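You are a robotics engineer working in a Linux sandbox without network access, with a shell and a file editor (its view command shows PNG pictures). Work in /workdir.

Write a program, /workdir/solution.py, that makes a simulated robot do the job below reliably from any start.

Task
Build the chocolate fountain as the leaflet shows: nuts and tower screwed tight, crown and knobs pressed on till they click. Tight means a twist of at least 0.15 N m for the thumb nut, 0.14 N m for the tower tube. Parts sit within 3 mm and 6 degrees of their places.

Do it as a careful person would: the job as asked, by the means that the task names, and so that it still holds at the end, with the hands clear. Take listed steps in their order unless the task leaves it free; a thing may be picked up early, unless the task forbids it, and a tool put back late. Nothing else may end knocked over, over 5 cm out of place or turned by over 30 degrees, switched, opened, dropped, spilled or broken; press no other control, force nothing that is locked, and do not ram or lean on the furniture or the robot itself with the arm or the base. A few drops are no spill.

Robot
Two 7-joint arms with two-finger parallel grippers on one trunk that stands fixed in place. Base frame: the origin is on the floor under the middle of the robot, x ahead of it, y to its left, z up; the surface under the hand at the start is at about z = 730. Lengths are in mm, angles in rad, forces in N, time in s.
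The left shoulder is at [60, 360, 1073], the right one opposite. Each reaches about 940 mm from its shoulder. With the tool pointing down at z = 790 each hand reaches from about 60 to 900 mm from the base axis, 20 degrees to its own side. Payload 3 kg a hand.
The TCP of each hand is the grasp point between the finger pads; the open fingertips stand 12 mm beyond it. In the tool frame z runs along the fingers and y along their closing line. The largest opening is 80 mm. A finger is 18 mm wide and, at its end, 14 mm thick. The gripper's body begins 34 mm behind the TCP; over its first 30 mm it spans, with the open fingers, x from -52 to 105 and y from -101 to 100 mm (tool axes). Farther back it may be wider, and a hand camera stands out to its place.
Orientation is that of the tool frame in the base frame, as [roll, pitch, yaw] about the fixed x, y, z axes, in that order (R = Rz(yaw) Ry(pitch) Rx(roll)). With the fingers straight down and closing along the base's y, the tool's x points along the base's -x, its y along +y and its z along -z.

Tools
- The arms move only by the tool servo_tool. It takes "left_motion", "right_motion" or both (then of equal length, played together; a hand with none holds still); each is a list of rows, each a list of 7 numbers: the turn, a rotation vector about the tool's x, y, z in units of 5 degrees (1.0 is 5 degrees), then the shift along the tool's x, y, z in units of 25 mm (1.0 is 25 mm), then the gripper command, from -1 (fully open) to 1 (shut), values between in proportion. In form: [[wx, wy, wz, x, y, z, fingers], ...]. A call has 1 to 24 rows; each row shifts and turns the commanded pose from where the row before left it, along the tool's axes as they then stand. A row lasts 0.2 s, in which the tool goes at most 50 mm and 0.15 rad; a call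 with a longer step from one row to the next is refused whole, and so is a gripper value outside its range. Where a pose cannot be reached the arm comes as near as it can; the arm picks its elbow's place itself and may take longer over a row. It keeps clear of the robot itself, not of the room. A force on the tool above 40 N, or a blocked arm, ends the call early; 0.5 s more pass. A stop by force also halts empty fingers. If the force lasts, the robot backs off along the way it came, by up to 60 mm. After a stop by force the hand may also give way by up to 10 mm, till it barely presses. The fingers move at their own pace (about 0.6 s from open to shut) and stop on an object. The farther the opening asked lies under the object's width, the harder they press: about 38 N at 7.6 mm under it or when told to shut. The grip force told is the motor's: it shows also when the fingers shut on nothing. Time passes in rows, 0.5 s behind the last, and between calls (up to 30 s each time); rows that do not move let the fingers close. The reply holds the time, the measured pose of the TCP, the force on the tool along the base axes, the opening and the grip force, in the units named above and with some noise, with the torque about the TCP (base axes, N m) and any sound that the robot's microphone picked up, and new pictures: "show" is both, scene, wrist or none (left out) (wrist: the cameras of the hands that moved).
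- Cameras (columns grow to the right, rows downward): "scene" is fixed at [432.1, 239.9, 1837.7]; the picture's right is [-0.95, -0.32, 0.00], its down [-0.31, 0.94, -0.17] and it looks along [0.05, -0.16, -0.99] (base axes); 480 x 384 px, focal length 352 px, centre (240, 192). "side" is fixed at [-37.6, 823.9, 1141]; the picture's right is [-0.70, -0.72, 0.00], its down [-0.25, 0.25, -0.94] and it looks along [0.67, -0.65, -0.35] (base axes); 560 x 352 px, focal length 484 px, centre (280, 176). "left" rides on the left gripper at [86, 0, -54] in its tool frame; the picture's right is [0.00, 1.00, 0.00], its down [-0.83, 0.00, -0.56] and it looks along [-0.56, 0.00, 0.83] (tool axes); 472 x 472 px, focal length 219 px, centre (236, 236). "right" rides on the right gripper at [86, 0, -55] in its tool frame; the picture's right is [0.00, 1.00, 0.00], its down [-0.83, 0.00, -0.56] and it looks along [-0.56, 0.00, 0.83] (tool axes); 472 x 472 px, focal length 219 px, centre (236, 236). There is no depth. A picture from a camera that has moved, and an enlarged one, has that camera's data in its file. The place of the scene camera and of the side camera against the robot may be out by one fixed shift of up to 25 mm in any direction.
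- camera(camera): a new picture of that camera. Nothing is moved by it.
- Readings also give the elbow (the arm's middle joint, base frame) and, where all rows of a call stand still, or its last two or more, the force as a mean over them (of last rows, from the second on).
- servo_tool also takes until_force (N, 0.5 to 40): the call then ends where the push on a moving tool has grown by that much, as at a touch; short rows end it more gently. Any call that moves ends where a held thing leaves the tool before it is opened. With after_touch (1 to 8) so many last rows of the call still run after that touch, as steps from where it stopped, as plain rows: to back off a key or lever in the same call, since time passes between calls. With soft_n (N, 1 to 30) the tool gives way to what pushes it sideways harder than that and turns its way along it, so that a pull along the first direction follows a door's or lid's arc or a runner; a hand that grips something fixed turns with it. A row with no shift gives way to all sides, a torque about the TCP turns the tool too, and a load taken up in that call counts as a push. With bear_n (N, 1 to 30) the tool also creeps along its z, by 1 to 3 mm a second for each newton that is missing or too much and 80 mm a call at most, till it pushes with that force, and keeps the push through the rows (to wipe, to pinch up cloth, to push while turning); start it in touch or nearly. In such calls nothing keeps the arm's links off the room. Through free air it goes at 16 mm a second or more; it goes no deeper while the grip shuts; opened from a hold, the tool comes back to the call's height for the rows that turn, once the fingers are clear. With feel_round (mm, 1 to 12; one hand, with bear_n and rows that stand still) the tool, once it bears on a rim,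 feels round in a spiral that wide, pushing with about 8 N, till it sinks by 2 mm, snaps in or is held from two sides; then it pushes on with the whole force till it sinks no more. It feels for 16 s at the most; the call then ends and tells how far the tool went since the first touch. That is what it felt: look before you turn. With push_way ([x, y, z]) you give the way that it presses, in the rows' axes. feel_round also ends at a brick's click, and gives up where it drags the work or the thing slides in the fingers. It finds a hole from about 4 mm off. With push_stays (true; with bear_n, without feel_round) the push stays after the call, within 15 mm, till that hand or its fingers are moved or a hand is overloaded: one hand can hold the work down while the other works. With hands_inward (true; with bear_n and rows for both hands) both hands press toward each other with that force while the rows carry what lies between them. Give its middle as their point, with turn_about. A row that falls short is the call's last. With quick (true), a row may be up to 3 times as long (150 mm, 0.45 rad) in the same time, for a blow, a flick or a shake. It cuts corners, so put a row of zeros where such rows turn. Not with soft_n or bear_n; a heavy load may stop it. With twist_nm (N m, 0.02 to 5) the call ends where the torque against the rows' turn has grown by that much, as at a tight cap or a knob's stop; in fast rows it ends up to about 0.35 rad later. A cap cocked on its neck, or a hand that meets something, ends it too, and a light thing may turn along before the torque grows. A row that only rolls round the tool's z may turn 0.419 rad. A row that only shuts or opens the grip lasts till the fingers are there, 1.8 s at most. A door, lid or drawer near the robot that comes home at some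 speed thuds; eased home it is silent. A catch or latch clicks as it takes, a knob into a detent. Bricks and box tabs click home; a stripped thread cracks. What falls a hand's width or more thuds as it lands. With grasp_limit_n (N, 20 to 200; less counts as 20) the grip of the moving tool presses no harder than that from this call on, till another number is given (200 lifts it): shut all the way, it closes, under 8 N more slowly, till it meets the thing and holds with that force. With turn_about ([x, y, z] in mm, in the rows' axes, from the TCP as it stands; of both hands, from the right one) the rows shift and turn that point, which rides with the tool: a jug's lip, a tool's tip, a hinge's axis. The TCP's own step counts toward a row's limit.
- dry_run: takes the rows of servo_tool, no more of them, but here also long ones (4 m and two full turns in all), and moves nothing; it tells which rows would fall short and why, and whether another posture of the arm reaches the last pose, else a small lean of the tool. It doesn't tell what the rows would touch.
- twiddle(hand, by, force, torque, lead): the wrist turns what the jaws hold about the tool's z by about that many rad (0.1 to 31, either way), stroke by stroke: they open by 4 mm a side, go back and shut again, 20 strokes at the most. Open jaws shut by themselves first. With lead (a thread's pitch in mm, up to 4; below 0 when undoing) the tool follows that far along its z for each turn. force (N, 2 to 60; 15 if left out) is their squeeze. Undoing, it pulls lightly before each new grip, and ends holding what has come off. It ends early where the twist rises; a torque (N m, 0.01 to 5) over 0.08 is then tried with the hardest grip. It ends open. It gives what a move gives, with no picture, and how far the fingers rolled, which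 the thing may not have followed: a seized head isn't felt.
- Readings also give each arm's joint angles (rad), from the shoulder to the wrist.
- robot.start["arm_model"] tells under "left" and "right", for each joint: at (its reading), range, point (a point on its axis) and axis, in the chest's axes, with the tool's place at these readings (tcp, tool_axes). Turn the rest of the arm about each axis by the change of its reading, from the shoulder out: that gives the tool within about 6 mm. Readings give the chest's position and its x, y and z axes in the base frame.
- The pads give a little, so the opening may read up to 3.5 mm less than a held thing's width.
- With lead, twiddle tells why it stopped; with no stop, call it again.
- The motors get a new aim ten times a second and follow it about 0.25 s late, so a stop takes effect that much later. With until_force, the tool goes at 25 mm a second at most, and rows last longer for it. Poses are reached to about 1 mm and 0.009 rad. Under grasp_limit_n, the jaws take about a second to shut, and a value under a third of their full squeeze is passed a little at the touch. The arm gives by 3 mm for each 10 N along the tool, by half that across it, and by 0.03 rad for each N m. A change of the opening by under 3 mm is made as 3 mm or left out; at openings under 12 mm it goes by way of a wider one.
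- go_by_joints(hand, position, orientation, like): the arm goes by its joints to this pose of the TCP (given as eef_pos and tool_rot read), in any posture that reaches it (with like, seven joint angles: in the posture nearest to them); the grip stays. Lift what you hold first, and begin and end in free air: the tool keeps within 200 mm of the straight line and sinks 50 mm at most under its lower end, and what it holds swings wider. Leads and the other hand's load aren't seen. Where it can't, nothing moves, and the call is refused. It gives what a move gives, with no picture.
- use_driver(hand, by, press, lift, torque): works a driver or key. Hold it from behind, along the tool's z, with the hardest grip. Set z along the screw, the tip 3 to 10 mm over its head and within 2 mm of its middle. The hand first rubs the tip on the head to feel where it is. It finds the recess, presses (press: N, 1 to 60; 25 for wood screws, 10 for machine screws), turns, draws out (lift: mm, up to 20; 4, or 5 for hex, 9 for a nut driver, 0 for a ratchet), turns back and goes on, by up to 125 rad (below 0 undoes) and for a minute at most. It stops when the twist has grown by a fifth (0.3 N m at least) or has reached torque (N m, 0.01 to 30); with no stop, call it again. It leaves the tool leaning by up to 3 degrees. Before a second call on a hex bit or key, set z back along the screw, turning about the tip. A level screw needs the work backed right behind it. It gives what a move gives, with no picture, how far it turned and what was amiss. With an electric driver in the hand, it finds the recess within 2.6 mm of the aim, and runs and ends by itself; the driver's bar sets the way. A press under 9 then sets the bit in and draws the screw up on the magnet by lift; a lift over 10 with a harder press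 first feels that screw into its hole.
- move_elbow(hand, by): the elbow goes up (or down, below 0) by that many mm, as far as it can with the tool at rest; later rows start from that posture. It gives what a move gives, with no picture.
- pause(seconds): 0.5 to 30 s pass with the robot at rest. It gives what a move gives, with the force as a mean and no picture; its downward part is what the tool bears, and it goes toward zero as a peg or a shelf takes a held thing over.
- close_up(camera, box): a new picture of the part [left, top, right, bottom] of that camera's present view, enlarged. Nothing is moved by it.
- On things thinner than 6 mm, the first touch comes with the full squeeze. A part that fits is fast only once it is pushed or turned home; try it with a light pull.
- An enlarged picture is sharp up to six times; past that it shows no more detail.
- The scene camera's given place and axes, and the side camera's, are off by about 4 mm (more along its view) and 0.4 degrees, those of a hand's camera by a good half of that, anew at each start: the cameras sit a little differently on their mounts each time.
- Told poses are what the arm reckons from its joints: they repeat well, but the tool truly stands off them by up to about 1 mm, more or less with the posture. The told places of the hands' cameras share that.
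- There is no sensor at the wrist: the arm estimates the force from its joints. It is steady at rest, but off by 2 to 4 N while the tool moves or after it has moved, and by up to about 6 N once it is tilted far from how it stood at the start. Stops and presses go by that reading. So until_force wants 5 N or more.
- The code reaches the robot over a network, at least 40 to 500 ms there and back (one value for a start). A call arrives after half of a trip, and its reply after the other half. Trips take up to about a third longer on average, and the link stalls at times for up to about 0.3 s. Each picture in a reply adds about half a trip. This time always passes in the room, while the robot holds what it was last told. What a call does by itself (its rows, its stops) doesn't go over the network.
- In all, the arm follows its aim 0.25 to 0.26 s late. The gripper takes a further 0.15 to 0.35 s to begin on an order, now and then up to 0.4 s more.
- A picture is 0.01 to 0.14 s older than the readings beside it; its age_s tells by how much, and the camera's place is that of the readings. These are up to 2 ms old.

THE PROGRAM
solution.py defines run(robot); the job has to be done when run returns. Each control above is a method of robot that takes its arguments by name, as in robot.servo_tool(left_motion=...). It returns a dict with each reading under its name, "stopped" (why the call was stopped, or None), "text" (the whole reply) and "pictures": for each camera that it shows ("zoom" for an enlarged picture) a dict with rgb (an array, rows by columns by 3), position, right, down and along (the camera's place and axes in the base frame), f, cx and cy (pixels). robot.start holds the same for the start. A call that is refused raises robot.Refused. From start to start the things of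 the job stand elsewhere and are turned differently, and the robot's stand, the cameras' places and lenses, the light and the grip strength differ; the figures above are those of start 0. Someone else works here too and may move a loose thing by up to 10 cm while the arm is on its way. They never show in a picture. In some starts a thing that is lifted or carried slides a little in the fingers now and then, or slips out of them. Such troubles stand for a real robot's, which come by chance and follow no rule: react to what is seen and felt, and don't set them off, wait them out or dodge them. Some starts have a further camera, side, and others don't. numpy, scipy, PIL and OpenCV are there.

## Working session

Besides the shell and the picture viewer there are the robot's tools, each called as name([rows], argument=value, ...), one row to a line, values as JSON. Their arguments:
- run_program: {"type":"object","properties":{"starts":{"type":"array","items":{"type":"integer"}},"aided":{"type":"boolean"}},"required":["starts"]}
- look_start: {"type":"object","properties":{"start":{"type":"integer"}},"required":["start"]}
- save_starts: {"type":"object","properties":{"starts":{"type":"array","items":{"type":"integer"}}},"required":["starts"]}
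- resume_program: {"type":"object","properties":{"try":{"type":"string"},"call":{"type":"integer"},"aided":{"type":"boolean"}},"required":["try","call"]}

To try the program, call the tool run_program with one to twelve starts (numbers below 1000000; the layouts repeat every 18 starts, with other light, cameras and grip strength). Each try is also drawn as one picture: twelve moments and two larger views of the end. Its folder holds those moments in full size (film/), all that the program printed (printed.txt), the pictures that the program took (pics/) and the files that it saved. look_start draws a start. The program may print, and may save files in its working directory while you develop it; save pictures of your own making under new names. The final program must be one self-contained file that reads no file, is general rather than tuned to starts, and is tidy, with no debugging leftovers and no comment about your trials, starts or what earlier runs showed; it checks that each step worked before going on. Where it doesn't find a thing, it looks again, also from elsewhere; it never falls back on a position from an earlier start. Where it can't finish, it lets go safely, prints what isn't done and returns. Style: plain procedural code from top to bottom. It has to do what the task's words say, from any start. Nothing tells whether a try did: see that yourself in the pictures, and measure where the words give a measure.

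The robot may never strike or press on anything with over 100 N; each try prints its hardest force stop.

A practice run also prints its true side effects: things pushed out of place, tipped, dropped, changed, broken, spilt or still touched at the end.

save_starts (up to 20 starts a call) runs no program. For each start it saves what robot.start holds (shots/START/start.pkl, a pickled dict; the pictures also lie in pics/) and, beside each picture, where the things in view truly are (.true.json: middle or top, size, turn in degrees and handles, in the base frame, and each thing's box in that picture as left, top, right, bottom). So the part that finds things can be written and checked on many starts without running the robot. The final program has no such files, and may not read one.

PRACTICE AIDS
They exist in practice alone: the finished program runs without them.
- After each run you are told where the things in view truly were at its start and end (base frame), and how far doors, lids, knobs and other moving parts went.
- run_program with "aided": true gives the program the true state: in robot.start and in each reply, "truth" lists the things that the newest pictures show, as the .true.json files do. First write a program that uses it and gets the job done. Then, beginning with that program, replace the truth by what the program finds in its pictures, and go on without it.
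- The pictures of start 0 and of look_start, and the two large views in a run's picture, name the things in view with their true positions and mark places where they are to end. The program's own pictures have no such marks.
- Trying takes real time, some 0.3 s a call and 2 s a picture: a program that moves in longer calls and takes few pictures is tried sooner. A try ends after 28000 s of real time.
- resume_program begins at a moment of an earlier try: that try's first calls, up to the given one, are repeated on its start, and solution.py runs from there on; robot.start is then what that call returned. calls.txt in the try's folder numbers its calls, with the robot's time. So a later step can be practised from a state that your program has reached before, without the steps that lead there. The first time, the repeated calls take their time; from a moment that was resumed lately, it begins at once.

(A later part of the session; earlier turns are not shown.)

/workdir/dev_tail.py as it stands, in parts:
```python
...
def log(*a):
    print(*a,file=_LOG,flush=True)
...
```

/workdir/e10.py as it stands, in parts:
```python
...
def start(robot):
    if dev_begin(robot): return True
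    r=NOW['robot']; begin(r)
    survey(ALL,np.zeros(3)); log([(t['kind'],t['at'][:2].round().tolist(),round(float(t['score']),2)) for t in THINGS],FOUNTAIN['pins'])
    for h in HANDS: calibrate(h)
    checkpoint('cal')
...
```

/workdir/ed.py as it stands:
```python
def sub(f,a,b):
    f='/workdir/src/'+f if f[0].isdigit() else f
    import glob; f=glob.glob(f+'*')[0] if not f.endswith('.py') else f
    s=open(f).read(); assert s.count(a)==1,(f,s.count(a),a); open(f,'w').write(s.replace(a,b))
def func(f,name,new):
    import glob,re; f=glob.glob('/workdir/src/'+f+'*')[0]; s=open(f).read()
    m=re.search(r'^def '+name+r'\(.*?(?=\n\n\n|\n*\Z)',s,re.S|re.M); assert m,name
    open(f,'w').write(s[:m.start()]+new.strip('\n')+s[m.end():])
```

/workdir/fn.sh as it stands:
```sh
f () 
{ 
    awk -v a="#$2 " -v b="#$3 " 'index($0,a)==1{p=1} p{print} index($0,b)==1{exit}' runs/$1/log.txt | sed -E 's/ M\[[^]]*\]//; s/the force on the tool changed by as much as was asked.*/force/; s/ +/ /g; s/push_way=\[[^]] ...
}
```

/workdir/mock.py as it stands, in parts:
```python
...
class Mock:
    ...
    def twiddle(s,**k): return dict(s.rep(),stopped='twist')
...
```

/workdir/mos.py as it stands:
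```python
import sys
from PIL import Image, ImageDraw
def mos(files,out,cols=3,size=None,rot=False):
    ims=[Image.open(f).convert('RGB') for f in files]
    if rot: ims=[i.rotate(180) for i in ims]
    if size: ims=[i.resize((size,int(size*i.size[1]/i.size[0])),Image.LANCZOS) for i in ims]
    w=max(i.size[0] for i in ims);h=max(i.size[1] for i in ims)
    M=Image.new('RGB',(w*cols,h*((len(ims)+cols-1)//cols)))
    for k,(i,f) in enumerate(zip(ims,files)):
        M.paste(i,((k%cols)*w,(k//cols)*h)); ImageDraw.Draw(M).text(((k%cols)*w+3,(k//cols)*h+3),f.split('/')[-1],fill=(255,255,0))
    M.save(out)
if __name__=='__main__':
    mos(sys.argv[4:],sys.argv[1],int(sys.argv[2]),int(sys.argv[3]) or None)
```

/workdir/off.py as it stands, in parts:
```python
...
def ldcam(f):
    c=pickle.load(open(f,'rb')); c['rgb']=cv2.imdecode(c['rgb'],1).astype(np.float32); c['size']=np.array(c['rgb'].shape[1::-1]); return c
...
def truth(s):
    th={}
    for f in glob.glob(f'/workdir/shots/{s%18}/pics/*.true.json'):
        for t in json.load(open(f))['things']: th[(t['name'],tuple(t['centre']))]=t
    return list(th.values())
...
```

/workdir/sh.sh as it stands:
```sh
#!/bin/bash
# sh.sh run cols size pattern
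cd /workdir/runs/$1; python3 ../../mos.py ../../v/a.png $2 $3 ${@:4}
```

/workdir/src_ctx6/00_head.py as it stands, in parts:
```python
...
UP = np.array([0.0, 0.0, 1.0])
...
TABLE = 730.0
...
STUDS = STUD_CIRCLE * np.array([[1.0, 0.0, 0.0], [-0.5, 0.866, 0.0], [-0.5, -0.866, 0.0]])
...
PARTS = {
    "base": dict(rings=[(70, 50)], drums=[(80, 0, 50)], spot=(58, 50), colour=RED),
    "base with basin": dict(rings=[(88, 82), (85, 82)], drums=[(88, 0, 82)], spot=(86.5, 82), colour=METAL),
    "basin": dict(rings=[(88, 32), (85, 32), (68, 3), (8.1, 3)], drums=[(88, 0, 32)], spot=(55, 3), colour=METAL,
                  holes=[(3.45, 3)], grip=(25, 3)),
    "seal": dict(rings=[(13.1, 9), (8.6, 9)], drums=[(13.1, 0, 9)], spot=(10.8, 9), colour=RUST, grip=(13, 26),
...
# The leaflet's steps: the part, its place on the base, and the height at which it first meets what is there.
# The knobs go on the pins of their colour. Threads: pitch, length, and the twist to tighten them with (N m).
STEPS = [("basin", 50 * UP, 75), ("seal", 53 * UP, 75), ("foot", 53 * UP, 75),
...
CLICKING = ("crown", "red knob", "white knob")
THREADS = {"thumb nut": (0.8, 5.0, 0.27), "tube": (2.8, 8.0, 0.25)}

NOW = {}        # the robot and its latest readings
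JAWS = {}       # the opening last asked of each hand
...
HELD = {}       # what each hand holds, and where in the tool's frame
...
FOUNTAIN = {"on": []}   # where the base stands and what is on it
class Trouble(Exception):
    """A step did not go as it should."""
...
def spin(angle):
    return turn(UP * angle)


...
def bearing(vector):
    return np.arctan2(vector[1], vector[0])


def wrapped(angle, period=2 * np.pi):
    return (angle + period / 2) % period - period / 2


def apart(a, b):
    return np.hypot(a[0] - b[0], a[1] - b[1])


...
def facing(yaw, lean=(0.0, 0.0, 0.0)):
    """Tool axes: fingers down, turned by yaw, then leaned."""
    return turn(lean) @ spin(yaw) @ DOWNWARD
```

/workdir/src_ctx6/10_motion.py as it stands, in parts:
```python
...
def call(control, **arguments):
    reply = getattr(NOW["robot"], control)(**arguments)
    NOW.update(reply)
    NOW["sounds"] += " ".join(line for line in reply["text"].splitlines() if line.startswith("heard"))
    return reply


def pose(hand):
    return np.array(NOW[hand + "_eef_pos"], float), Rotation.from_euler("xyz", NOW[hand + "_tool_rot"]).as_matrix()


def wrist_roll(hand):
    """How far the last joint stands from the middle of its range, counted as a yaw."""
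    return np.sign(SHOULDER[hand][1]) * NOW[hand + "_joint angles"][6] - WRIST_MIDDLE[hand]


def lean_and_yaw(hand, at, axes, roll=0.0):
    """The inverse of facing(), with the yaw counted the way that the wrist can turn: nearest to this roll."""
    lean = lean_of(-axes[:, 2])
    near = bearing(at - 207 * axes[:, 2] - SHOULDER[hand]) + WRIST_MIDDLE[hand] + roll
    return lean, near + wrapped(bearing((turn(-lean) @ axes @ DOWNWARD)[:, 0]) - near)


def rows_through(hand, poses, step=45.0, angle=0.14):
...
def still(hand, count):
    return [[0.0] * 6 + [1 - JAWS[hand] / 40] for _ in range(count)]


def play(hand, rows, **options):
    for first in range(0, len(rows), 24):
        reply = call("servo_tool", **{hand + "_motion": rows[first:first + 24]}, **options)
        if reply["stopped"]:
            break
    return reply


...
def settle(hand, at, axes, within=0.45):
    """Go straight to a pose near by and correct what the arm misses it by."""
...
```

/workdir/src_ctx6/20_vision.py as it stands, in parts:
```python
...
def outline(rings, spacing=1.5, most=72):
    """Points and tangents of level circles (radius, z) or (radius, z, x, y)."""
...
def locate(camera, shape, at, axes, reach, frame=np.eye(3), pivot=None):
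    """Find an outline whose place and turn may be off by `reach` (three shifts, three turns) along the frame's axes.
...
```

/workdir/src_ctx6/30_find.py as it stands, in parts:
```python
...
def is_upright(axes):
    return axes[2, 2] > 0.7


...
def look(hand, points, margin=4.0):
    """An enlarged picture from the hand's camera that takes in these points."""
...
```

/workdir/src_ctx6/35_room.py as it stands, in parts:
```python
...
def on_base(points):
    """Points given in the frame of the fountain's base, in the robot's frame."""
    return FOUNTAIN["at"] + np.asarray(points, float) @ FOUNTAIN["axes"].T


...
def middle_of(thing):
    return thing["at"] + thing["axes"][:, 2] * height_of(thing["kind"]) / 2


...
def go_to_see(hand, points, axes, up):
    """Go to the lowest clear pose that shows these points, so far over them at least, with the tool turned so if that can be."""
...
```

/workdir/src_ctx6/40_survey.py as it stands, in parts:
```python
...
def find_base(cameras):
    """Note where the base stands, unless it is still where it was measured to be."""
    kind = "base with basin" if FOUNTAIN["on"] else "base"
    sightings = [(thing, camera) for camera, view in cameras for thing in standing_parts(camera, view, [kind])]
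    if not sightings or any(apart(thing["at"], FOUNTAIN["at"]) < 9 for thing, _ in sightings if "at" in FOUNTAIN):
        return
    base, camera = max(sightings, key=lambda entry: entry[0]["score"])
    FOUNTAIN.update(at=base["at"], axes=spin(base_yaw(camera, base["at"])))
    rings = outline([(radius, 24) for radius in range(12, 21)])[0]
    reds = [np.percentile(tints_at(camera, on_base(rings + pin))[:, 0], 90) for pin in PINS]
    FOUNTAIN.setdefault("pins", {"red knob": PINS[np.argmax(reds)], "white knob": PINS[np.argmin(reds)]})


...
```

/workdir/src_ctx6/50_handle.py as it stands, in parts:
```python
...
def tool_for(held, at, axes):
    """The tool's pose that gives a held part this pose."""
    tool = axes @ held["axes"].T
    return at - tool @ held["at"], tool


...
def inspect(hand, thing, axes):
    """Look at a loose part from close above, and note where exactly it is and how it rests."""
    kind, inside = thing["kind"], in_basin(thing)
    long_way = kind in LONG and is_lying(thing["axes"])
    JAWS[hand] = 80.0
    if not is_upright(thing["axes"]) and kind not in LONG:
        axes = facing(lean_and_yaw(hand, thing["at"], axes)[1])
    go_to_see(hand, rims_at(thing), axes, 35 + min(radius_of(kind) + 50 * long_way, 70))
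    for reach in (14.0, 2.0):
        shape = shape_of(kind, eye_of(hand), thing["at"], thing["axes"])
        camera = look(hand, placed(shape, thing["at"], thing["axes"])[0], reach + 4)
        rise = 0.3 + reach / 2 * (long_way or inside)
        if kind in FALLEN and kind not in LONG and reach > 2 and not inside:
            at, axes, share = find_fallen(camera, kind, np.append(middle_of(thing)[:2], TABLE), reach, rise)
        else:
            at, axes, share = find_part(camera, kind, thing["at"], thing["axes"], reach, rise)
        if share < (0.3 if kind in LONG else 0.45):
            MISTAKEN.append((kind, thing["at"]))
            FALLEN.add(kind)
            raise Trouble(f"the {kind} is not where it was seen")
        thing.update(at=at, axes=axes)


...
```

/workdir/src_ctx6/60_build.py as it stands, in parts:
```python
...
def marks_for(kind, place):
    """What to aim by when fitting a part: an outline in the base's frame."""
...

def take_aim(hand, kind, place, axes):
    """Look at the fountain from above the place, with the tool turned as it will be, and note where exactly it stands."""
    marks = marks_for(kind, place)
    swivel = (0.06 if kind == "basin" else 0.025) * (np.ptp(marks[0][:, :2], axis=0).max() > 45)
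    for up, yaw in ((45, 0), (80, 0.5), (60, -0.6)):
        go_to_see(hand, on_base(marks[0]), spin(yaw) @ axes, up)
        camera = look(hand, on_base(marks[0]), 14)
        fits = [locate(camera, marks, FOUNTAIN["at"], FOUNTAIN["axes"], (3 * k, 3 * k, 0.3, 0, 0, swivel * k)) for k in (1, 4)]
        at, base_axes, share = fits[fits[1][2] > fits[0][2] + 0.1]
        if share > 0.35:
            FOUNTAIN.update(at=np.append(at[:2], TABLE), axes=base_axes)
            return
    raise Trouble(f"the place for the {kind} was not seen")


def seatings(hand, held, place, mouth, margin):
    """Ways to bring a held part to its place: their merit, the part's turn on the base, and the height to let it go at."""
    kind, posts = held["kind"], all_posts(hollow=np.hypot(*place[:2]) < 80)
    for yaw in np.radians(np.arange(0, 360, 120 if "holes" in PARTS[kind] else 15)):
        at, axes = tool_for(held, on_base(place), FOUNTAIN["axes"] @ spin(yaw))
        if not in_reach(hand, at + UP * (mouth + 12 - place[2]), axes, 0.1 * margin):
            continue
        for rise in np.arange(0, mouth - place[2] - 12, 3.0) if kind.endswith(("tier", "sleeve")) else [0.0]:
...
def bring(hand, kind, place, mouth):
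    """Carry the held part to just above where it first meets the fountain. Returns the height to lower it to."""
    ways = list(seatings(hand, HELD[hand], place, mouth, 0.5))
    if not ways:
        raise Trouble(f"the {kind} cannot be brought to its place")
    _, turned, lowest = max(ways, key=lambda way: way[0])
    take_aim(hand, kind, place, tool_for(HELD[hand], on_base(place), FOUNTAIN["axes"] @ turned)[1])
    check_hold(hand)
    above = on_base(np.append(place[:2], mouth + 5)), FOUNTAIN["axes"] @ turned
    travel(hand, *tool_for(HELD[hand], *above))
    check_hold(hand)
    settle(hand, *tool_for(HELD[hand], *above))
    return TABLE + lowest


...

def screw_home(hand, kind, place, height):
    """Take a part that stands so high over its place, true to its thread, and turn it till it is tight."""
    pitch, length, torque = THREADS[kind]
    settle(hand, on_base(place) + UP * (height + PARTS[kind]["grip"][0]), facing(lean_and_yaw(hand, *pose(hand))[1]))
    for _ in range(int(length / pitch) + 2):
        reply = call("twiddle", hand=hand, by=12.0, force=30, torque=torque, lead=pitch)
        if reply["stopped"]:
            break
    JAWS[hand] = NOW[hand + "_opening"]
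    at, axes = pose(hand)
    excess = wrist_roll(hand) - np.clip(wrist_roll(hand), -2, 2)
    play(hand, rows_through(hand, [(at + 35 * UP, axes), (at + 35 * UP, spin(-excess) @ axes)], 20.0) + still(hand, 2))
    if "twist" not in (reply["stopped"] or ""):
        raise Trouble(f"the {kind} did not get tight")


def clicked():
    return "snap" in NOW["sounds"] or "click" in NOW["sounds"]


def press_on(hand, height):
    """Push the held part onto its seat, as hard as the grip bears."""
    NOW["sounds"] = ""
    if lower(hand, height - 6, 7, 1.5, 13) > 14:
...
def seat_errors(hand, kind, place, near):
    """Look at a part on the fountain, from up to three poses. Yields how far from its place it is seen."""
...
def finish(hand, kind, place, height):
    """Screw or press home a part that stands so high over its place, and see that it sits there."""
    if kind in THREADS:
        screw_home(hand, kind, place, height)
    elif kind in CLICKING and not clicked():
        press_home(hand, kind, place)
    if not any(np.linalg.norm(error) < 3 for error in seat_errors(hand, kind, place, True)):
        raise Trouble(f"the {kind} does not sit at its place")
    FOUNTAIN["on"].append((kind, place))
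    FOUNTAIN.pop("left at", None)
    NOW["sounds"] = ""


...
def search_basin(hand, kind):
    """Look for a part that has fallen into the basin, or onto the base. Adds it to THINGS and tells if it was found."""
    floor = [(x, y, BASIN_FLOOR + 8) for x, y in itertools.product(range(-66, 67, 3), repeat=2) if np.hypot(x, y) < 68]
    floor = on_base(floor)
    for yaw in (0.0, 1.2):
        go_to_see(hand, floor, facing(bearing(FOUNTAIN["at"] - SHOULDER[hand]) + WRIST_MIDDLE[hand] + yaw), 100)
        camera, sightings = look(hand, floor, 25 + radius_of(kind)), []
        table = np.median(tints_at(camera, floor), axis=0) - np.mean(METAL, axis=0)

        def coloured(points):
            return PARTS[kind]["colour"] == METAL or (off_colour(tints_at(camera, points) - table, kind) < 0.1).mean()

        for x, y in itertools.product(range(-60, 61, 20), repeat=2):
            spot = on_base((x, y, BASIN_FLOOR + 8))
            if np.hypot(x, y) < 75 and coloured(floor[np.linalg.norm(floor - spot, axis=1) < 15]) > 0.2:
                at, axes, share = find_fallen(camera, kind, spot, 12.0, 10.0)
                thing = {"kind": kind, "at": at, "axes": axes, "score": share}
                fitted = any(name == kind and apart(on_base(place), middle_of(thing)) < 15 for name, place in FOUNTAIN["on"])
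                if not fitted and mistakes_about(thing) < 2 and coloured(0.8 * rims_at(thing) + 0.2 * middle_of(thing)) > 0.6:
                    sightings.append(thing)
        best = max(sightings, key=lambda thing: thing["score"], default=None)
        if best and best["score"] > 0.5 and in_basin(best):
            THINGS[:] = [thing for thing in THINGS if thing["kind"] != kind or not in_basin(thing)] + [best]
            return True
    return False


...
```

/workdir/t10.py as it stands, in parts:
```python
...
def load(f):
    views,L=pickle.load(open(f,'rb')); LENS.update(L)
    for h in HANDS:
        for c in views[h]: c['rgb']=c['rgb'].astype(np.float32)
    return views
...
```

```bash
cd /workdir && . ./fn.sh; awk '/^#133 /{p=1} p{print}' runs/035_start111/log.txt | sed -E 's/ M\[[^]]*\]//; s/ +/ /g' | cut -c1-170 | head -24; ls runs/035_start111 | grep -E '^o1[2-4]' | head -20 | tr '\n' ' '; grep -E "loc .*share" runs/035_start111/log.txt | sed -n 14,28p | cut -c1-150
```

```text
#133 twidd by=12.0 force=30 torque=0.27 lead=0.8 t382 [608.8 -9.2 820.5] F[-1.8 0.2 0.9] o37.4 g0.0 j[0.1 0.8 0.5] fingers rolled: 1.85 | strokes: 3 | stopped: the twist 
#134 servo left=5 t384 [608.3 -9.3 855.6] F[-0.1 3.1 -0.6] o37.4 g0.1 j[0.1 0.7 0.5] 
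 loc [611.31 -0.64 793.1 ] moved [ 0.83 -0.55 6.1 ] tilt [0. 0.] dyaw -0.0 share 0.0
#136 servo left=8 t386 [586.8 -65. 865.8] F[-0.7 0.9 0.6] o79.9 g0.0 j[0.3 0.7 0.4] 
 loc [609.64 -1.08 787.25] moved [-0.84 -0.99 0.25] tilt [-0. 0.] dyaw -0.0 share 0.0
#138 servo left=11 t389 [541.1 -0.8 886.1] F[-1.5 0.8 -0.7] o79.9 g0.1 j[-0. 0.5 0.7] 
 loc [610.1 -0.67 789.74] moved [-0.37 -0.57 2.74] tilt [-0.01 -0. ] dyaw -0.0 share 0.0
!! TROUBLE the thumb nut does not sit at its place
#140 servo left=24 t395 [ 380.3 520.8 1059.4] F[-2.2 2.2 -1.5] o79.9 g0.0 j[-0.8 -0.6 0.3] 
#141 servo left=2 t396 [ 380.6 520.3 1059.2] F[-2.2 2.2 -1.4] o79.9 g0.0 j[-0.8 -0.6 0.3] 
-- (again thumb nut [610.47 -0.1 787. ] )
#142 servo right=18 t400 [663.4 44. 864.9] F[1.2 0.8 0.1] o79.9 g0.1 j[0.3 0.8 0.4] 
 loc [609.48 -0.61 791.37] moved [-1. -0.51 4.37] tilt [ 0. -0.] dyaw -0.0 share 0.0
#144 servo right=11 t403 [671.2 -33. 886.8] F[ 0. 0.9 -0.1] o79.9 g0.0 j[0.3 0.7 0.2] 
 loc [610.13 0.57 779.92] moved [-0.34 0.67 -7.08] tilt [ 0. -0.] dyaw 0.0 share 0.0
#146 servo right=17 t408 [578.5 68.2 891.2] F[0.9 0.2 1.3] o79.9 g0.0 j[0.2 0.7 0.6] 
 find thumb nut [564.18 -10.88 784.04] moved [-2.23 9.08 -6.96] share 0.67
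 find thumb nut [555.17 -10.25 802.54] moved [2.68 9.7 4.42] share 0.26
 find thumb nut [556.3 -12.92 801.08] moved [ 1.94 13.99 2.96] share 0.29
 find thumb nut [549.95 -33.1 796.57] moved [-9.51 -1.1 -1.55] share 0.26
 find thumb nut [566.39 -34.06 792.97] moved [-0.02 -0.2 -5.15] share 0.31
 find thumb nut [576.67 -31.66 795.73] moved [ 3.3 0.34 -2.39] share 0.24
 find thumb nut [582.27 -19.13 791.4 ] moved [ 3.82 7.78 -6.72] share 0.28
 find thumb nut [584.51 -8.18 796.84] moved [ 4.19 11.77 -1.28] share 0.34
o123_040_loc.jpg o123_041_loc.jpg o124_042_loc.jpg o124_043_loc.jpg o126_044_loc.jpg o126_045_loc.jpg o135_046_loc.jpg o137_047_loc.jpg o139_048_loc.jpg o143_049_loc.jpg o145_050_loc.jpg o147_051_find.jpg o147_052_find.jpg o147_053_find.jpg o147_054_find.jpg o147_055_find.jpg o147_056_find.jpg o147_057_find.jpg o147_058_find.jpg o147_059_find.jpg     loc [566.91  -0.51 810.04] moved [ 0.14 -0.19  0.51] tilt [ 0.09 -0.25] dyaw 0.3 share 0.85
    loc [566.43   0.96 779.77] moved [-0.31  1.05 -0.23] tilt [0. 0.] dyaw 0.0 share 0.63
    loc [566.42  -1.05 729.99] moved [-0.32 -0.96 -0.01] tilt [-0.  0.] dyaw 0.1 share 0.45
    loc [566.42  -1.14 729.99] moved [-0.33 -1.05 -0.01] tilt [-0.  0.] dyaw 0.3 share 0.47
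    loc [599.48  37.01 836.41] moved [0.38 0.51 0.15] tilt [-0.05  0.06] dyaw 0.0 share 0.83
    loc [599.4   36.84 836.54] moved [0.29 0.34 0.28] tilt [-0.09  0.21] dyaw 0.5 share 0.83
    loc [567.32  -0.61 810.69] moved [0.43 0.17 0.08] tilt [-0.11  0.04] dyaw 0.0 share 0.71
    loc [567.32  -0.7  810.75] moved [0.43 0.08 0.14] tilt [-0.33 -0.06] dyaw 0.4 share 0.72
    loc [566.18  -0.9  781.99] moved [-0.24  0.15 -1.01] tilt [-0.  0.] dyaw 0.0 share 0.86
    loc [566.16   0.13 730.  ] moved [-0.26  1.18 -0.  ] tilt [-0. -0.] dyaw -0.2 share 0.64
    loc [566.16   0.13 730.  ] moved [-0.26  1.19 -0.  ] tilt [-0.  0.] dyaw -0.3 share 0.66
    loc [596.89 -39.34 850.84] moved [-0.22  0.4  -0.18] tilt [0.25 0.24] dyaw 0.0 share 0.89
    loc [597.06 -39.54 850.66] moved [-0.05  0.2  -0.36] tilt [0.24 0.06] dyaw 0.1 share 0.9
    loc [565.99  -0.73 809.57] moved [ 0.56 -0.39  0.14] tilt [-0.21 -0.24] dyaw -0.0 share 0.9
    loc [565.91  -0.45 809.78] moved [ 0.48 -0.1   0.34] tilt [ 0.22 -0.09] dyaw -0.2 share 0.63
```

```bash
cd /workdir && ./sh.sh 035_start111 3 400 'o123_040*' 'o135_*' 'o137_*' 'o139_*' 'o143_*' 'o147_051*'; cat > t31.py <<'E'
exec(open('/workdir/off.py').read())
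n,st,now=pickle.load(open('/workdir/runs/035_start111/ck_03.pkl','rb')); F=st['FOUNTAIN']; print(F['at'],np.degrees(bearing(F['axes'][:,0])))
FOUNTAIN.update(F)
c=ldcam('/workdir/runs/035_start111/c147.pkl')
m=outline([(6, 62), (1.5, 75)] + [(1.7, 69.5, x, y) for x, y, _ in STUDS[1:]], 0.6)
for r in ((12,12,.3,0,0,.1),(12,12,.3,0,0,.3)):
    at,ax,sh=locate(c,m,F['at'],F['axes'],r); print(at,np.degrees(bearing(ax[:,0])),sh)
m=outline([(21.5, 76), (19.1, 76),(88,82),(85,82)])
at,ax,sh=locate(c,m,F['at'],F['axes'],(12,12,1,0,0,0)); print(at,sh)
E
python3 t31.py
```

```text
[566.16   0.13 730.  ] 0.15456631849949123
[565.34  -7.83 730.  ] -0.1766214808550698 0.7663551401869159
[565.34  -7.83 730.  ] -1.593154065089594 0.8
[565.44  -8.41 729.97] 0.6329113924050633
```

View /workdir/v/a.png

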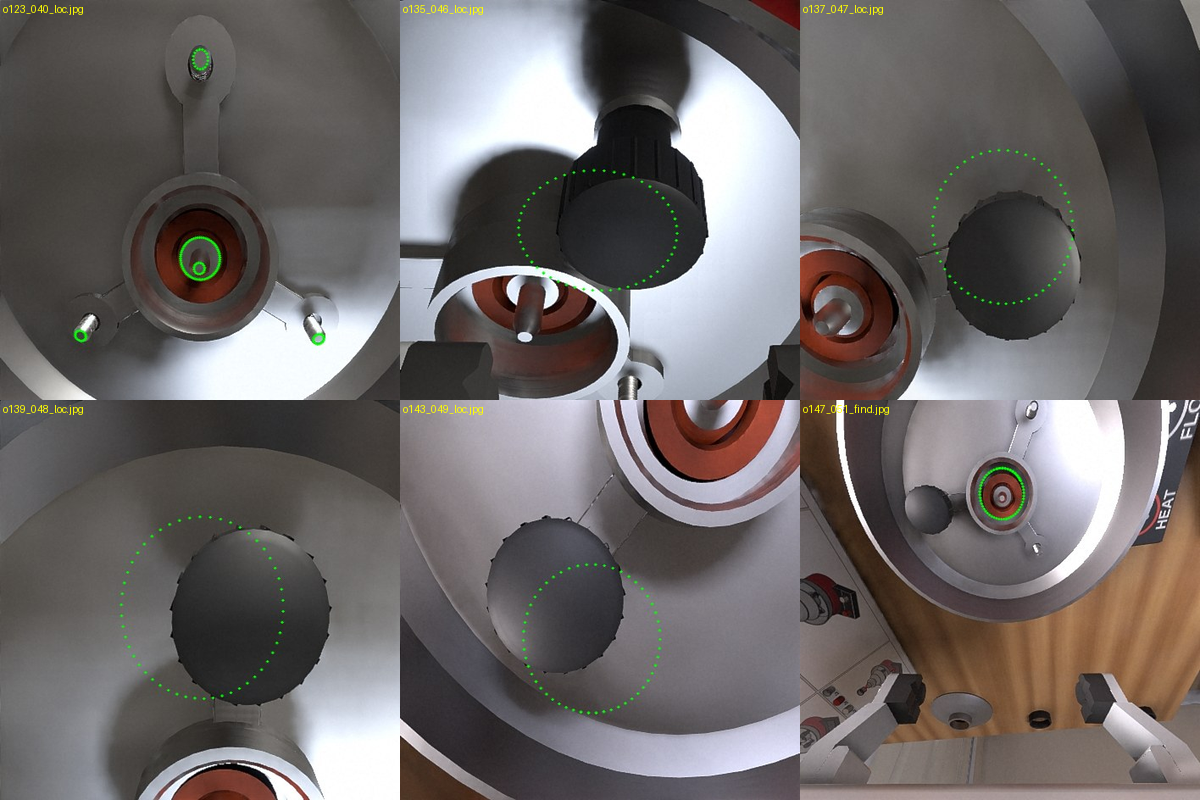

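```bash
cd /workdir && cat > solution.py <<'E'
import numpy as np
def run(robot):
    hand='right' if robot.start['right_eef_pos'][2]<900 else 'left'
    def tr():
        r=robot.camera(camera=hand)
        T=r.get('truth') or []
        T=T['things'] if isinstance(T,dict) else T
        print('   ',[(t['name'][-4:],t.get('centre'),t.get('yaw')) for t in T if ('nut' in t['name'] and t.get('centre',[0,0,0])[2]>790) or 'base' in t['name']])
    tr()
    for tq in (0.27,0.27,0.27,0.35,0.45,0.6,0.8):
        r=robot.twiddle(hand=hand,by=6.0,force=30,torque=tq,lead=0.8)
        print(tq,r['t'],r[hand+'_eef_pos'],r.get('fingers rolled'),r.get('strokes'),r['stopped'],[l for l in r['text'].splitlines() if l.startswith('heard')])
        tr()
    print([k for k in r if not k.startswith(('left','right'))])
E
grep -h -o "fingers rolled: [0-9.]*.*\|^-- thumb nut\|^-- tube" runs/03[0-4]*/log.txt runs/02*/log.txt 2>/dev/null | awk '/^--/{k=$2; s=0; next} {s+=$3; if ($0 ~ /stopped/) {printf "%s %.1f; ", k, s; s=0}}'
```

```text
thumb 38.0; tube 18.8; thumb 37.9; thumb 37.5; tube 18.6; thumb 38.2; tube 18.8; thumb 38.3; tube 18.8; thumb 38.2; tube 18.8; thumb 38.0; tube 18.0; thumb 38.2; thumb 18.9; thumb 38.0; tube 18.8; thumb 32.1; 
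```

resume_program(try="035_start112", call=118, aided=true)

```text
start 112: the program ran to its end; ended at 615 s after 15 calls; force stops 0; side effects: none; picture: runs/036_start112/film.png
truly, at the start (base frame, mm): fountain base middle [489.0, 153.0, 767.0], turned -86.0 degrees; fountain basin middle [387.0, 391.0, 746.0], turned -74.0 degrees; shaft seal middle [456.0, 18.0, 734.0], turned -121.0 degrees; tower foot middle [605.0, 360.0, 741.0], turned -82.0 degrees; auger middle [576.0, -91.0, 814.0], turned -90.0 degrees; large tier middle [593.0, 505.0, 743.0], turned 109.0 degrees; spacer sleeve middle [297.0, 547.0, 737.0], turned -123.0 degrees; medium tier middle [567.0, -241.0, 742.0], turned -99.0 degrees; spacer sleeve middle [402.0, 546.0, 737.0], turned 82.0 degrees; small tier middle [334.0, -239.0, 741.0], turned 59.0 degrees; thumb nut middle [636.0, 102.0, 745.0], turned 9.0 degrees; thumb nut middle [454.0, -43.0, 745.0], turned -74.0 degrees; thumb nut middle [326.0, 125.0, 745.0], turned -173.0 degrees; tower tube middle [515.0, -104.0, 750.0], turned 160.0 degrees; crown middle [450.0, -235.0, 745.0], turned -151.0 degrees; heat knob middle [322.0, -53.0, 739.0], turned 101.0 degrees
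truly, at the end (base frame, mm): fountain base middle [491.0, 146.0, 767.0], turned -91.0 degrees; fountain basin middle [522.0, 144.0, 796.0], turned -90.0 degrees; shaft seal middle [522.0, 145.0, 787.0], turned -120.0 degrees; tower foot middle [533.0, 146.0, 794.0], turned -91.0 degrees; auger middle [576.0, -91.0, 814.0], turned -90.0 degrees; large tier middle [593.0, 505.0, 743.0], turned 109.0 degrees; spacer sleeve middle [297.0, 547.0, 737.0], turned -123.0 degrees; medium tier middle [567.0, -241.0, 742.0], turned -99.0 degrees; spacer sleeve middle [402.0, 546.0, 737.0], turned 82.0 degrees; small tier middle [334.0, -239.0, 741.0], turned 59.0 degrees; thumb nut middle [636.0, 102.0, 745.0], turned 9.0 degrees; thumb nut middle [566.0, 145.0, 802.0], turned 135.0 degrees; thumb nut middle [326.0, 125.0, 745.0], turned -173.0 degrees; tower tube middle [515.0, -104.0, 750.0], turned 160.0 degrees; crown middle [450.0, -235.0, 745.0], turned -151.0 degrees; heat knob middle [322.0, -53.0, 739.0], turned 101.0 degrees
    [('base', [488.0, 152.0, 767.0], -86.0), (' nut', [563.0, 157.0, 802.0], -131.0)]
0.27 449.7 [562.9, 158.0, 819.0] 0.035 2 the twist at the wrist rose to the torque asked for []
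    [('base', [488.0, 152.0, 767.0], -86.0), (' nut', [563.0, 157.0, 802.0], -140.0)]
0.27 462.8 [563.0, 158.0, 819.1] 0.0 2 the twist at the wrist rose to the torque asked for []
    [('base', [488.0, 152.0, 767.0], -86.0), (' nut', [563.0, 157.0, 802.0], -132.0)]
0.27 476.8 [563.1, 157.7, 819.0] 0.192 2 the twist at the wrist rose to the torque asked for []
    [('base', [488.0, 152.0, 767.0], -86.0), (' nut', [563.0, 157.0, 802.0], -150.0)]
0.35 490.3 [563.2, 157.6, 819.0] 0.017 2 the twist at the wrist rose to the torque asked for []
    [('base', [488.0, 152.0, 767.0], -86.0), (' nut', [563.0, 157.0, 802.0], -154.0)]
0.45 538.0 [562.8, 156.2, 819.0] 3.91 5 the twist at the wrist rose to the torque asked for []
    [('base', [488.0, 152.0, 767.0], -86.0), (' nut', [563.0, 156.0, 802.0], 169.0)]
0.6 585.8 [567.0, 149.7, 824.8] 4.503 4 the twist at the wrist rose to the torque asked for []
    [('base', [491.0, 146.0, 767.0], -91.0), (' nut', [566.0, 145.0, 802.0], 135.0)]
0.8 614.5 [565.6, 145.8, 824.7] 2.688 4 it turns too hard, or the strokes slip, at about 0.63 N m []
    [('base', [491.0, 146.0, 767.0], -91.0), (' nut', [566.0, 145.0, 802.0], 135.0)]
['stopped', 'text', 't', 'chest position', 'chest axes', 'fingers rolled', 'strokes', 'truth', 'pictures']
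```

```bash
cd /workdir && sed -i 's/for tq in (.*):/for tq in (0.33,0.33,0.33,0.33):/; s/ if (.nut. in t\[.name.\] and/ if (("nut" in t["name"] or "tube" in t["name"]) and/; s/^    print(\[k for k in r.*$//' solution.py && sed -i "s/lead=0.8)/lead=0.8 if r0 else 2.8)/; s/^    tr()$/    tr(); r0=robot.start[hand+'_eef_pos'][2]<860/" solution.py && cat solution.py; grep -l "fingers rolled" runs/03[0-4]*/log.txt runs/02*/log.txt | while read f; do grep -h -o "fingers rolled: [0-9.]*.*" $f | awk -v f=$f '{s+=$3; l=l" "$3"/"$6; if ($0 ~ /stopped/) {if (s<36 && s>20) print f, l; s=0; l=""}}'; done
```

```text
import numpy as np
def run(robot):
    hand='right' if robot.start['right_eef_pos'][2]<900 else 'left'
    def tr():
        r=robot.camera(camera=hand)
        T=r.get('truth') or []
        T=T['things'] if isinstance(T,dict) else T
        print('   ',[(t['name'][-4:],t.get('centre'),t.get('yaw')) for t in T if (("nut" in t["name"] or "tube" in t["name"]) and t.get('centre',[0,0,0])[2]>790) or 'base' in t['name']])
    tr(); r0=robot.start[hand+'_eef_pos'][2]<860
    for tq in (0.33,0.33,0.33,0.33):
        r=robot.twiddle(hand=hand,by=6.0,force=30,torque=tq,lead=0.8 if r0 else 2.8)
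        print(tq,r['t'],r[hand+'_eef_pos'],r.get('fingers rolled'),r.get('strokes'),r['stopped'],[l for l in r['text'].splitlines() if l.startswith('heard')])
        tr()

runs/027_start0/log.txt  4.992/3 4.992/3 12.008/6 6.789/5
runs/027_start2/log.txt  12.008/6 12.008/6 8.046/7
```

resume_program(try="035_start111", call=132, aided=true)

```text
start 111: the program ran to its end; ended at 434 s after 9 calls; force stops 0; side effects: none; picture: runs/037_start111/film.png
truly, at the start (base frame, mm): fountain base middle [535.0, -1.0, 767.0], turned -90.0 degrees; fountain basin middle [446.0, 194.0, 746.0], turned 83.0 degrees; shaft seal middle [697.0, 19.0, 734.0], turned -86.0 degrees; tower foot middle [642.0, 169.0, 741.0], turned 154.0 degrees; auger middle [630.0, -225.0, 814.0], turned -114.0 degrees; large tier middle [707.0, 336.0, 743.0], turned 148.0 degrees; spacer sleeve middle [367.0, 400.0, 737.0], turned -144.0 degrees; medium tier middle [621.0, -337.0, 742.0], turned 4.0 degrees; spacer sleeve middle [561.0, 381.0, 737.0], turned 148.0 degrees; small tier middle [478.0, -379.0, 741.0], turned 69.0 degrees; thumb nut middle [369.0, -322.0, 745.0], turned -170.0 degrees; thumb nut middle [515.0, -180.0, 745.0], turned -111.0 degrees; thumb nut middle [356.0, -75.0, 745.0], turned -32.0 degrees; tower tube middle [377.0, -2.0, 750.0], turned 180.0 degrees; crown middle [489.0, -270.0, 745.0], turned 98.0 degrees; heat knob middle [414.0, -202.0, 739.0], turned 65.0 degrees
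truly, at the end (base frame, mm): fountain base middle [533.0, -7.0, 767.0], turned -92.0 degrees; fountain basin middle [565.0, -6.0, 796.0], turned 28.0 degrees; shaft seal middle [565.0, -7.0, 787.0], turned -122.0 degrees; tower foot middle [559.0, -18.0, 794.0], turned 148.0 degrees; auger middle [630.0, -225.0, 814.0], turned -114.0 degrees; large tier middle [707.0, 336.0, 743.0], turned 148.0 degrees; spacer sleeve middle [367.0, 400.0, 737.0], turned -144.0 degrees; medium tier middle [621.0, -337.0, 742.0], turned 4.0 degrees; spacer sleeve middle [561.0, 381.0, 737.0], turned 148.0 degrees; small tier middle [478.0, -379.0, 741.0], turned 69.0 degrees; thumb nut middle [369.0, -322.0, 745.0], turned -170.0 degrees; thumb nut middle [515.0, -180.0, 745.0], turned -111.0 degrees; thumb nut middle [608.0, -9.0, 802.0], turned -144.0 degrees; tower tube middle [377.0, -2.0, 750.0], turned 180.0 degrees; crown middle [489.0, -270.0, 745.0], turned 98.0 degrees; heat knob middle [414.0, -202.0, 739.0], turned 65.0 degrees
    [('base', [534.0, -6.0, 767.0], -92.0), (' nut', [609.0, -9.0, 802.0], -4.0)]
0.33 384.2 [608.0, -8.0, 820.7] 2.426 3 the twist at the wrist rose to the torque asked for []
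    [('base', [533.0, -6.0, 767.0], -92.0), (' nut', [608.0, -9.0, 802.0], -141.0)]
0.33 408.3 [608.2, -7.8, 820.3] 1.1 3 the twist at the wrist rose to the torque asked for []
    [('base', [533.0, -7.0, 767.0], -92.0), (' nut', [608.0, -9.0, 802.0], -142.0)]
0.33 420.4 [608.3, -8.0, 820.2] 0.017 2 the twist at the wrist rose to the torque asked for []
    [('base', [533.0, -7.0, 767.0], -92.0), (' nut', [608.0, -9.0, 802.0], -143.0)]
0.33 434.2 [608.9, -7.7, 820.4] 0.384 2 the twist at the wrist rose to the torque asked for []
    [('base', [533.0, -7.0, 767.0], -92.0), (' nut', [608.0, -9.0, 802.0], -144.0)]
```

```bash
cd /workdir && sed -i 's/for tq in (.*):/for tq in (0.25,0.31,0.31,0.4,0.5):/; s/\[2\]<900/[2]<950/' solution.py && grep -c . solution.py && grep -E "^#18[0-3] " runs/035_start114/log.txt | cut -c1-100
```

```text
13
#180 servo left=3 t443 [618.  -36.5 910.7] F[-2.2  0.7 -1.4] M[-0.12 -0.18  0.02] o45.2 g0.0 j[ 0.8 
#181 twidd by=12.0 force=30 torque=0.25 lead=2.8 t487 [617.5 -36.4 905.8] F[-0.4 -0.2 -0.8] M[-0.09 
#182 twidd by=12.0 force=30 torque=0.25 lead=2.8 t536 [617.1 -36.8 903.5] F[-1.5 -0.1 -1.4] M[ 0.12 
#183 servo left=5 t538 [616.7 -36.6 938.5] F[-1.6 -1.2 -1.4] M[ 0.18 -0.04 -0.07] o52.2 g0.1 j[0.5 0
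```

resume_program(try="035_start114", call=182, aided=true)

```text
start 114: the program ran to its end; ended at 605 s after 11 calls; force stops 0; side effects: none; picture: runs/038_start114/film.png
truly, at the start (base frame, mm): fountain base middle [587.0, -34.0, 767.0], turned -94.0 degrees; fountain basin middle [476.0, 163.0, 746.0], turned -91.0 degrees; shaft seal middle [442.0, 29.0, 734.0], turned -180.0 degrees; tower foot middle [668.0, 177.0, 741.0], turned -169.0 degrees; auger middle [686.0, -266.0, 814.0], turned -103.0 degrees; large tier middle [617.0, 332.0, 743.0], turned -88.0 degrees; spacer sleeve middle [432.0, 334.0, 737.0], turned -176.0 degrees; medium tier middle [773.0, -396.0, 742.0], turned -109.0 degrees; spacer sleeve middle [517.0, 311.0, 737.0], turned 92.0 degrees; small tier middle [442.0, -307.0, 741.0], turned -102.0 degrees; thumb nut middle [365.0, -340.0, 745.0], turned 20.0 degrees; thumb nut middle [370.0, 38.0, 745.0], turned -73.0 degrees; thumb nut middle [421.0, -47.0, 745.0], turned 127.0 degrees; tower tube middle [542.0, -290.0, 750.0], turned -79.0 degrees; crown middle [396.0, -127.0, 745.0], turned -46.0 degrees; heat knob middle [522.0, -202.0, 739.0], turned 171.0 degrees
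truly, at the end (base frame, mm): fountain base middle [587.0, -34.0, 767.0], turned -95.0 degrees; fountain basin middle [618.0, -38.0, 796.0], turned -94.0 degrees; shaft seal middle [618.0, -37.0, 787.0], turned 175.0 degrees; tower foot middle [611.0, -46.0, 794.0], turned 145.0 degrees; auger middle [686.0, -266.0, 814.0], turned -103.0 degrees; large tier middle [617.0, 332.0, 743.0], turned -88.0 degrees; spacer sleeve middle [432.0, 334.0, 737.0], turned -176.0 degrees; medium tier middle [773.0, -396.0, 742.0], turned -109.0 degrees; spacer sleeve middle [517.0, 311.0, 737.0], turned 92.0 degrees; small tier middle [442.0, -307.0, 741.0], turned -102.0 degrees; thumb nut middle [593.0, -72.0, 807.0], turned -16.0 degrees; thumb nut middle [600.0, 3.0, 807.0], turned 12.0 degrees; thumb nut middle [662.0, -41.0, 802.0], turned 132.0 degrees; tower tube middle [617.0, -37.0, 854.0], turned -86.0 degrees; crown middle [396.0, -127.0, 745.0], turned -46.0 degrees; heat knob middle [522.0, -202.0, 739.0], turned 171.0 degrees
    [('base', [587.0, -34.0, 767.0], -95.0), (' nut', [593.0, -73.0, 807.0], -15.0), (' nut', [599.0, 3.0, 807.0], 12.0), (' nut', [662.0, -40.0, 802.0], 132.0), ('tube', [617.0, -37.0, 854.0], -87.0)]
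0.25 549.1 [617.3, -36.5, 903.8] 0.017 2 the twist at the wrist rose to the torque asked for []
    [('base', [587.0, -34.0, 767.0], -95.0), (' nut', [593.0, -73.0, 807.0], -15.0), (' nut', [599.0, 3.0, 807.0], 12.0), (' nut', [662.0, -40.0, 802.0], 132.0), ('tube', [617.0, -37.0, 854.0], -84.0)]
0.31 563.8 [617.0, -35.8, 903.8] 0.279 2 the twist at the wrist rose to the torque asked for []
    [('base', [587.0, -34.0, 767.0], -95.0), (' nut', [593.0, -73.0, 807.0], -15.0), (' nut', [599.0, 3.0, 807.0], 12.0), (' nut', [662.0, -40.0, 802.0], 132.0), ('tube', [617.0, -37.0, 854.0], -87.0)]
0.31 577.5 [617.1, -35.2, 903.9] 0.035 2 the twist at the wrist rose to the torque asked for []
    [('base', [587.0, -34.0, 767.0], -95.0), (' nut', [593.0, -72.0, 807.0], -15.0), (' nut', [599.0, 3.0, 807.0], 12.0), (' nut', [662.0, -40.0, 802.0], 132.0), ('tube', [617.0, -37.0, 854.0], -87.0)]
0.4 590.9 [617.9, -34.7, 904.1] 0.035 2 the twist at the wrist rose to the torque asked for []
    [('base', [587.0, -34.0, 767.0], -95.0), (' nut', [593.0, -72.0, 807.0], -15.0), (' nut', [599.0, 3.0, 807.0], 12.0), (' nut', [662.0, -40.0, 802.0], 132.0), ('tube', [617.0, -37.0, 854.0], -85.0)]
0.5 604.7 [617.8, -35.2, 904.1] 0.279 2 the twist at the wrist rose to the torque asked for []
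    [('base', [587.0, -34.0, 767.0], -95.0), (' nut', [593.0, -72.0, 807.0], -16.0), (' nut', [600.0, 3.0, 807.0], 12.0), (' nut', [662.0, -41.0, 802.0], 132.0), ('tube', [617.0, -37.0, 854.0], -86.0)]
```

```bash
cd /workdir && cat > p7.py <<'E'
from ed import *
sub('00','''# The knobs go on the pins of their colour. Threads: pitch, length, and the twist to tighten them with (N m).''','''# The knobs go on the pins of their colour.''')
sub('00','''THREADS = {"thumb nut": (0.8, 5.0, 0.27), "tube": (2.8, 8.0, 0.25)}''','''THREADS = {"thumb nut": (0.8, 5.0), "tube": (2.8, 8.0)}     # pitch and length
TIGHT = 0.33    # N m: enough over the leaflet's twists to cover the error of the arm's reading''')
func('60','screw_home','''
def screw_home(hand, kind, place, height):
    """Turn a part that stands so high over its place down its thread, till it has twice been felt to be tight.

    If the base slides on the table meanwhile, the hand goes with it."""
    pitch, length = THREADS[kind]
    start = on_base(place) + UP * (height + PARTS[kind]["grip"][0] + 2.5)
    settle(hand, start, facing(lean_and_yaw(hand, *pose(hand))[1]))
    stops = 0
    for _ in range(int(length / pitch) + 4):
        reply = call("twiddle", hand=hand, by=12.0, force=30, torque=TIGHT, lead=pitch)
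        height -= pitch * reply.get("fingers rolled", 0.0) / (2 * np.pi)
        stops = stops + 1 if "twist" in (reply["stopped"] or "") and height < 2 else 0
        if stops == 2:
            break
    JAWS[hand] = NOW[hand + "_opening"]
    at, axes = pose(hand)
    FOUNTAIN["at"] = FOUNTAIN["at"] + (at - start) * (1, 1, 0)
    excess = wrist_roll(hand) - np.clip(wrist_roll(hand), -2, 2)
    play(hand, rows_through(hand, [(at + 35 * UP, axes), (at + 35 * UP, spin(-excess) @ axes)], 20.0) + still(hand, 2))
    if stops < 2:
        raise Trouble(f"the {kind} did not get tight")
''')
sub('60','''    if not any(np.linalg.norm(error) < 3 for error in seat_errors(hand, kind, place, True)):''','''    if kind not in THREADS and not any(np.linalg.norm(error) < 3 for error in seat_errors(hand, kind, place, True)):''')
func('60','take_aim','''
def take_aim(hand, kind, place, axes):
    """Look at the fountain from above the place, with the tool turned so, and note where exactly it stands.

    Tells if it was seen."""
    marks = marks_for(kind, place)
    swivel = (0.06 if kind == "basin" else 0.025) * (np.ptp(marks[0][:, :2], axis=0).max() > 45)
    for up, yaw in ((45, 0), (80, 0.5), (60, -0.6)):
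        go_to_see(hand, on_base(marks[0]), spin(yaw) @ axes, up)
        camera = look(hand, on_base(marks[0]), 14)
        fits = [locate(camera, marks, FOUNTAIN["at"], FOUNTAIN["axes"], (3 * k, 3 * k, 0.3, 0, 0, swivel * k)) for k in (1, 4)]
        at, base_axes, share = fits[fits[1][2] > fits[0][2] + 0.1]
        if kind == "basin":
            tips = outline([(1.7, 69.5, x, y) for x, y, _ in STUDS], 0.6)
            fits = [locate(camera, tips, at, base_axes, (0.5, 0.5, 0.3, 0, 0, k), pivot=at) for k in (0.03, 0.7)]
            _, base_axes, matched = fits[fits[1][2] > fits[0][2] + 0.15]
            share = min(share, matched)
        if share > 0.35:
            FOUNTAIN.update(at=np.append(at[:2], TABLE), axes=base_axes)
            return True
    return False
''')
sub('60','''    take_aim(hand, kind, place, tool_for(HELD[hand], on_base(place), FOUNTAIN["axes"] @ turned)[1])
''','''    if not take_aim(hand, kind, place, tool_for(HELD[hand], on_base(place), FOUNTAIN["axes"] @ turned)[1]):
        raise Trouble(f"the place for the {kind} was not seen")
''')
sub('60','''    JAWS[hand] = 80.0
    if apart(FOUNTAIN["left at"], on_base(place)) < 25 and "holes" not in PARTS[kind]:
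''','''    JAWS[hand] = 80.0
    if apart(FOUNTAIN["left at"], on_base(place)) < 25 and "holes" not in PARTS[kind]:
        if kind == "thumb nut":
            take_aim(hand, kind, place, facing(lean_and_yaw(hand, *pose(hand))[1]))
''')
sub('60','''                fitted = any(name == kind and apart(on_base(place), middle_of(thing)) < 15 for name, place in FOUNTAIN["on"])
''','''                fitted = any(name == kind and apart(on_base(place), middle_of(thing)) < 15 for name, place in FOUNTAIN["on"])
                fitted |= kind in THREADS and is_upright(axes) and any(apart(stud, at) < 8 for stud in on_base(STUDS))
''')
sub('40','''    base, camera = max(sightings, key=lambda entry: entry[0]["score"])
''','''    best = max((thing for thing, _ in sightings), key=lambda thing: thing["score"])
    base, camera = min(((thing, camera) for thing, camera in sightings if apart(thing["at"], best["at"]) < 20),
                       key=lambda entry: abs(entry[0]["at"][1] - entry[1]["at"][1]))
''')
E
python3 p7.py && cat > t32.py <<'E'
exec(open('/workdir/off.py').read())
import sys,re,os
rng=np.random.default_rng(1)
for run in sorted(glob.glob('/workdir/runs/03[2-5]*')):
    if not os.path.exists(run+'/log.txt'): continue
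    s=int(run.split('start')[1]); b=[t for t in truth(s) if t['name']=='fountain base'][0]
    L=open(run+'/log.txt').read().split('\n'); n=None; inb=False
    for l in L:
        if l.startswith('-- basin'): inb=True
        if l.startswith('-- seal'): break
        m=re.match(r'#(\d+) ',l)
        if m: n=int(m.group(1))
        m=re.match(r'\s+loc \[\s*([-\d.]+)\s+([-\d.]+)\s+(7[23]\d[.\d]*)',l)
        if inb and m and abs(float(m.group(3))-730)<0.5:
            c=ldcam(f'{run}/c{n+1:03d}.pkl'); at0=np.array([float(m.group(1)),float(m.group(2)),730]); out=[]
            marks=outline([(6, 62), (1.5, 75)] + [(1.7, 69.5, x, y) for x, y, _ in STUDS], 0.6)
            for e in (0,0.1,-0.25,0.4,-0.55):
                A=spin(np.radians(b['yaw']+90)+e); P=at0+np.append(rng.uniform(-4,4,2),0)
                fits = [locate(c, marks, P, A, (3 * k, 3 * k, 0.3, 0, 0, 0.06 * k)) for k in (1, 4)]
                at, base_axes, share = fits[fits[1][2] > fits[0][2] + 0.1]
                tips = outline([(1.7, 69.5, x, y) for x, y, _ in STUDS], 0.6)
                fits = [locate(c, tips, at, base_axes, (0.5, 0.5, 0.3, 0, 0, k), pivot=at) for k in (0.03, 0.7)]
                _, base_axes, matched = fits[fits[1][2] > fits[0][2] + 0.15]
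                out.append(f'{apart(at,at0):.1f}/{np.degrees(wrapped(bearing(base_axes[:,0])-np.radians(b["yaw"]+90))):.1f}/{share:.2f}/{matched:.2f}')
            print(run[-12:],' '.join(out),flush=True); break
E
python3 t32.py
```

```text
035_start111 0.1/-0.2/0.52/0.50 0.1/0.5/0.58/0.40 0.1/-0.2/0.50/0.40 0.2/0.6/0.41/0.33 0.3/0.6/0.37/0.36
035_start112 0.0/0.3/0.72/0.49 0.1/0.4/0.65/0.43 0.1/0.2/0.51/0.43 0.1/0.2/0.52/0.45 0.2/0.2/0.51/0.43
035_start114 0.1/0.1/0.75/0.41 0.0/0.1/0.71/0.47 0.0/-0.6/0.72/0.43 0.1/-0.3/0.60/0.45 0.1/-0.2/0.57/0.41
035_start115 0.2/0.3/0.63/0.37 0.2/0.4/0.64/0.39 0.1/-0.5/0.60/0.29 0.4/0.4/0.43/0.47 0.3/0.4/0.45/0.39
035_start116 0.1/0.9/0.60/0.37 0.1/0.9/0.58/0.41 0.2/0.4/0.45/0.33 0.2/0.4/0.46/0.39 0.1/0.8/0.46/0.45
035_start117 4.2/0.2/0.65/0.47 4.2/0.1/0.67/0.49 4.2/-0.2/0.66/0.53 4.2/-0.2/0.50/0.51 4.1/-0.2/0.48/0.57
035_start118 0.1/-0.7/0.60/0.29 0.1/0.1/0.49/0.27 0.1/-1.0/0.57/0.29 0.2/0.1/0.45/0.35 0.1/0.1/0.48/0.27
035_start119 0.0/-0.7/0.42/0.20 0.2/5.1/0.43/0.12 0.2/-0.6/0.43/0.16 0.2/-0.3/0.46/0.22 0.3/-0.2/0.36/0.27
```

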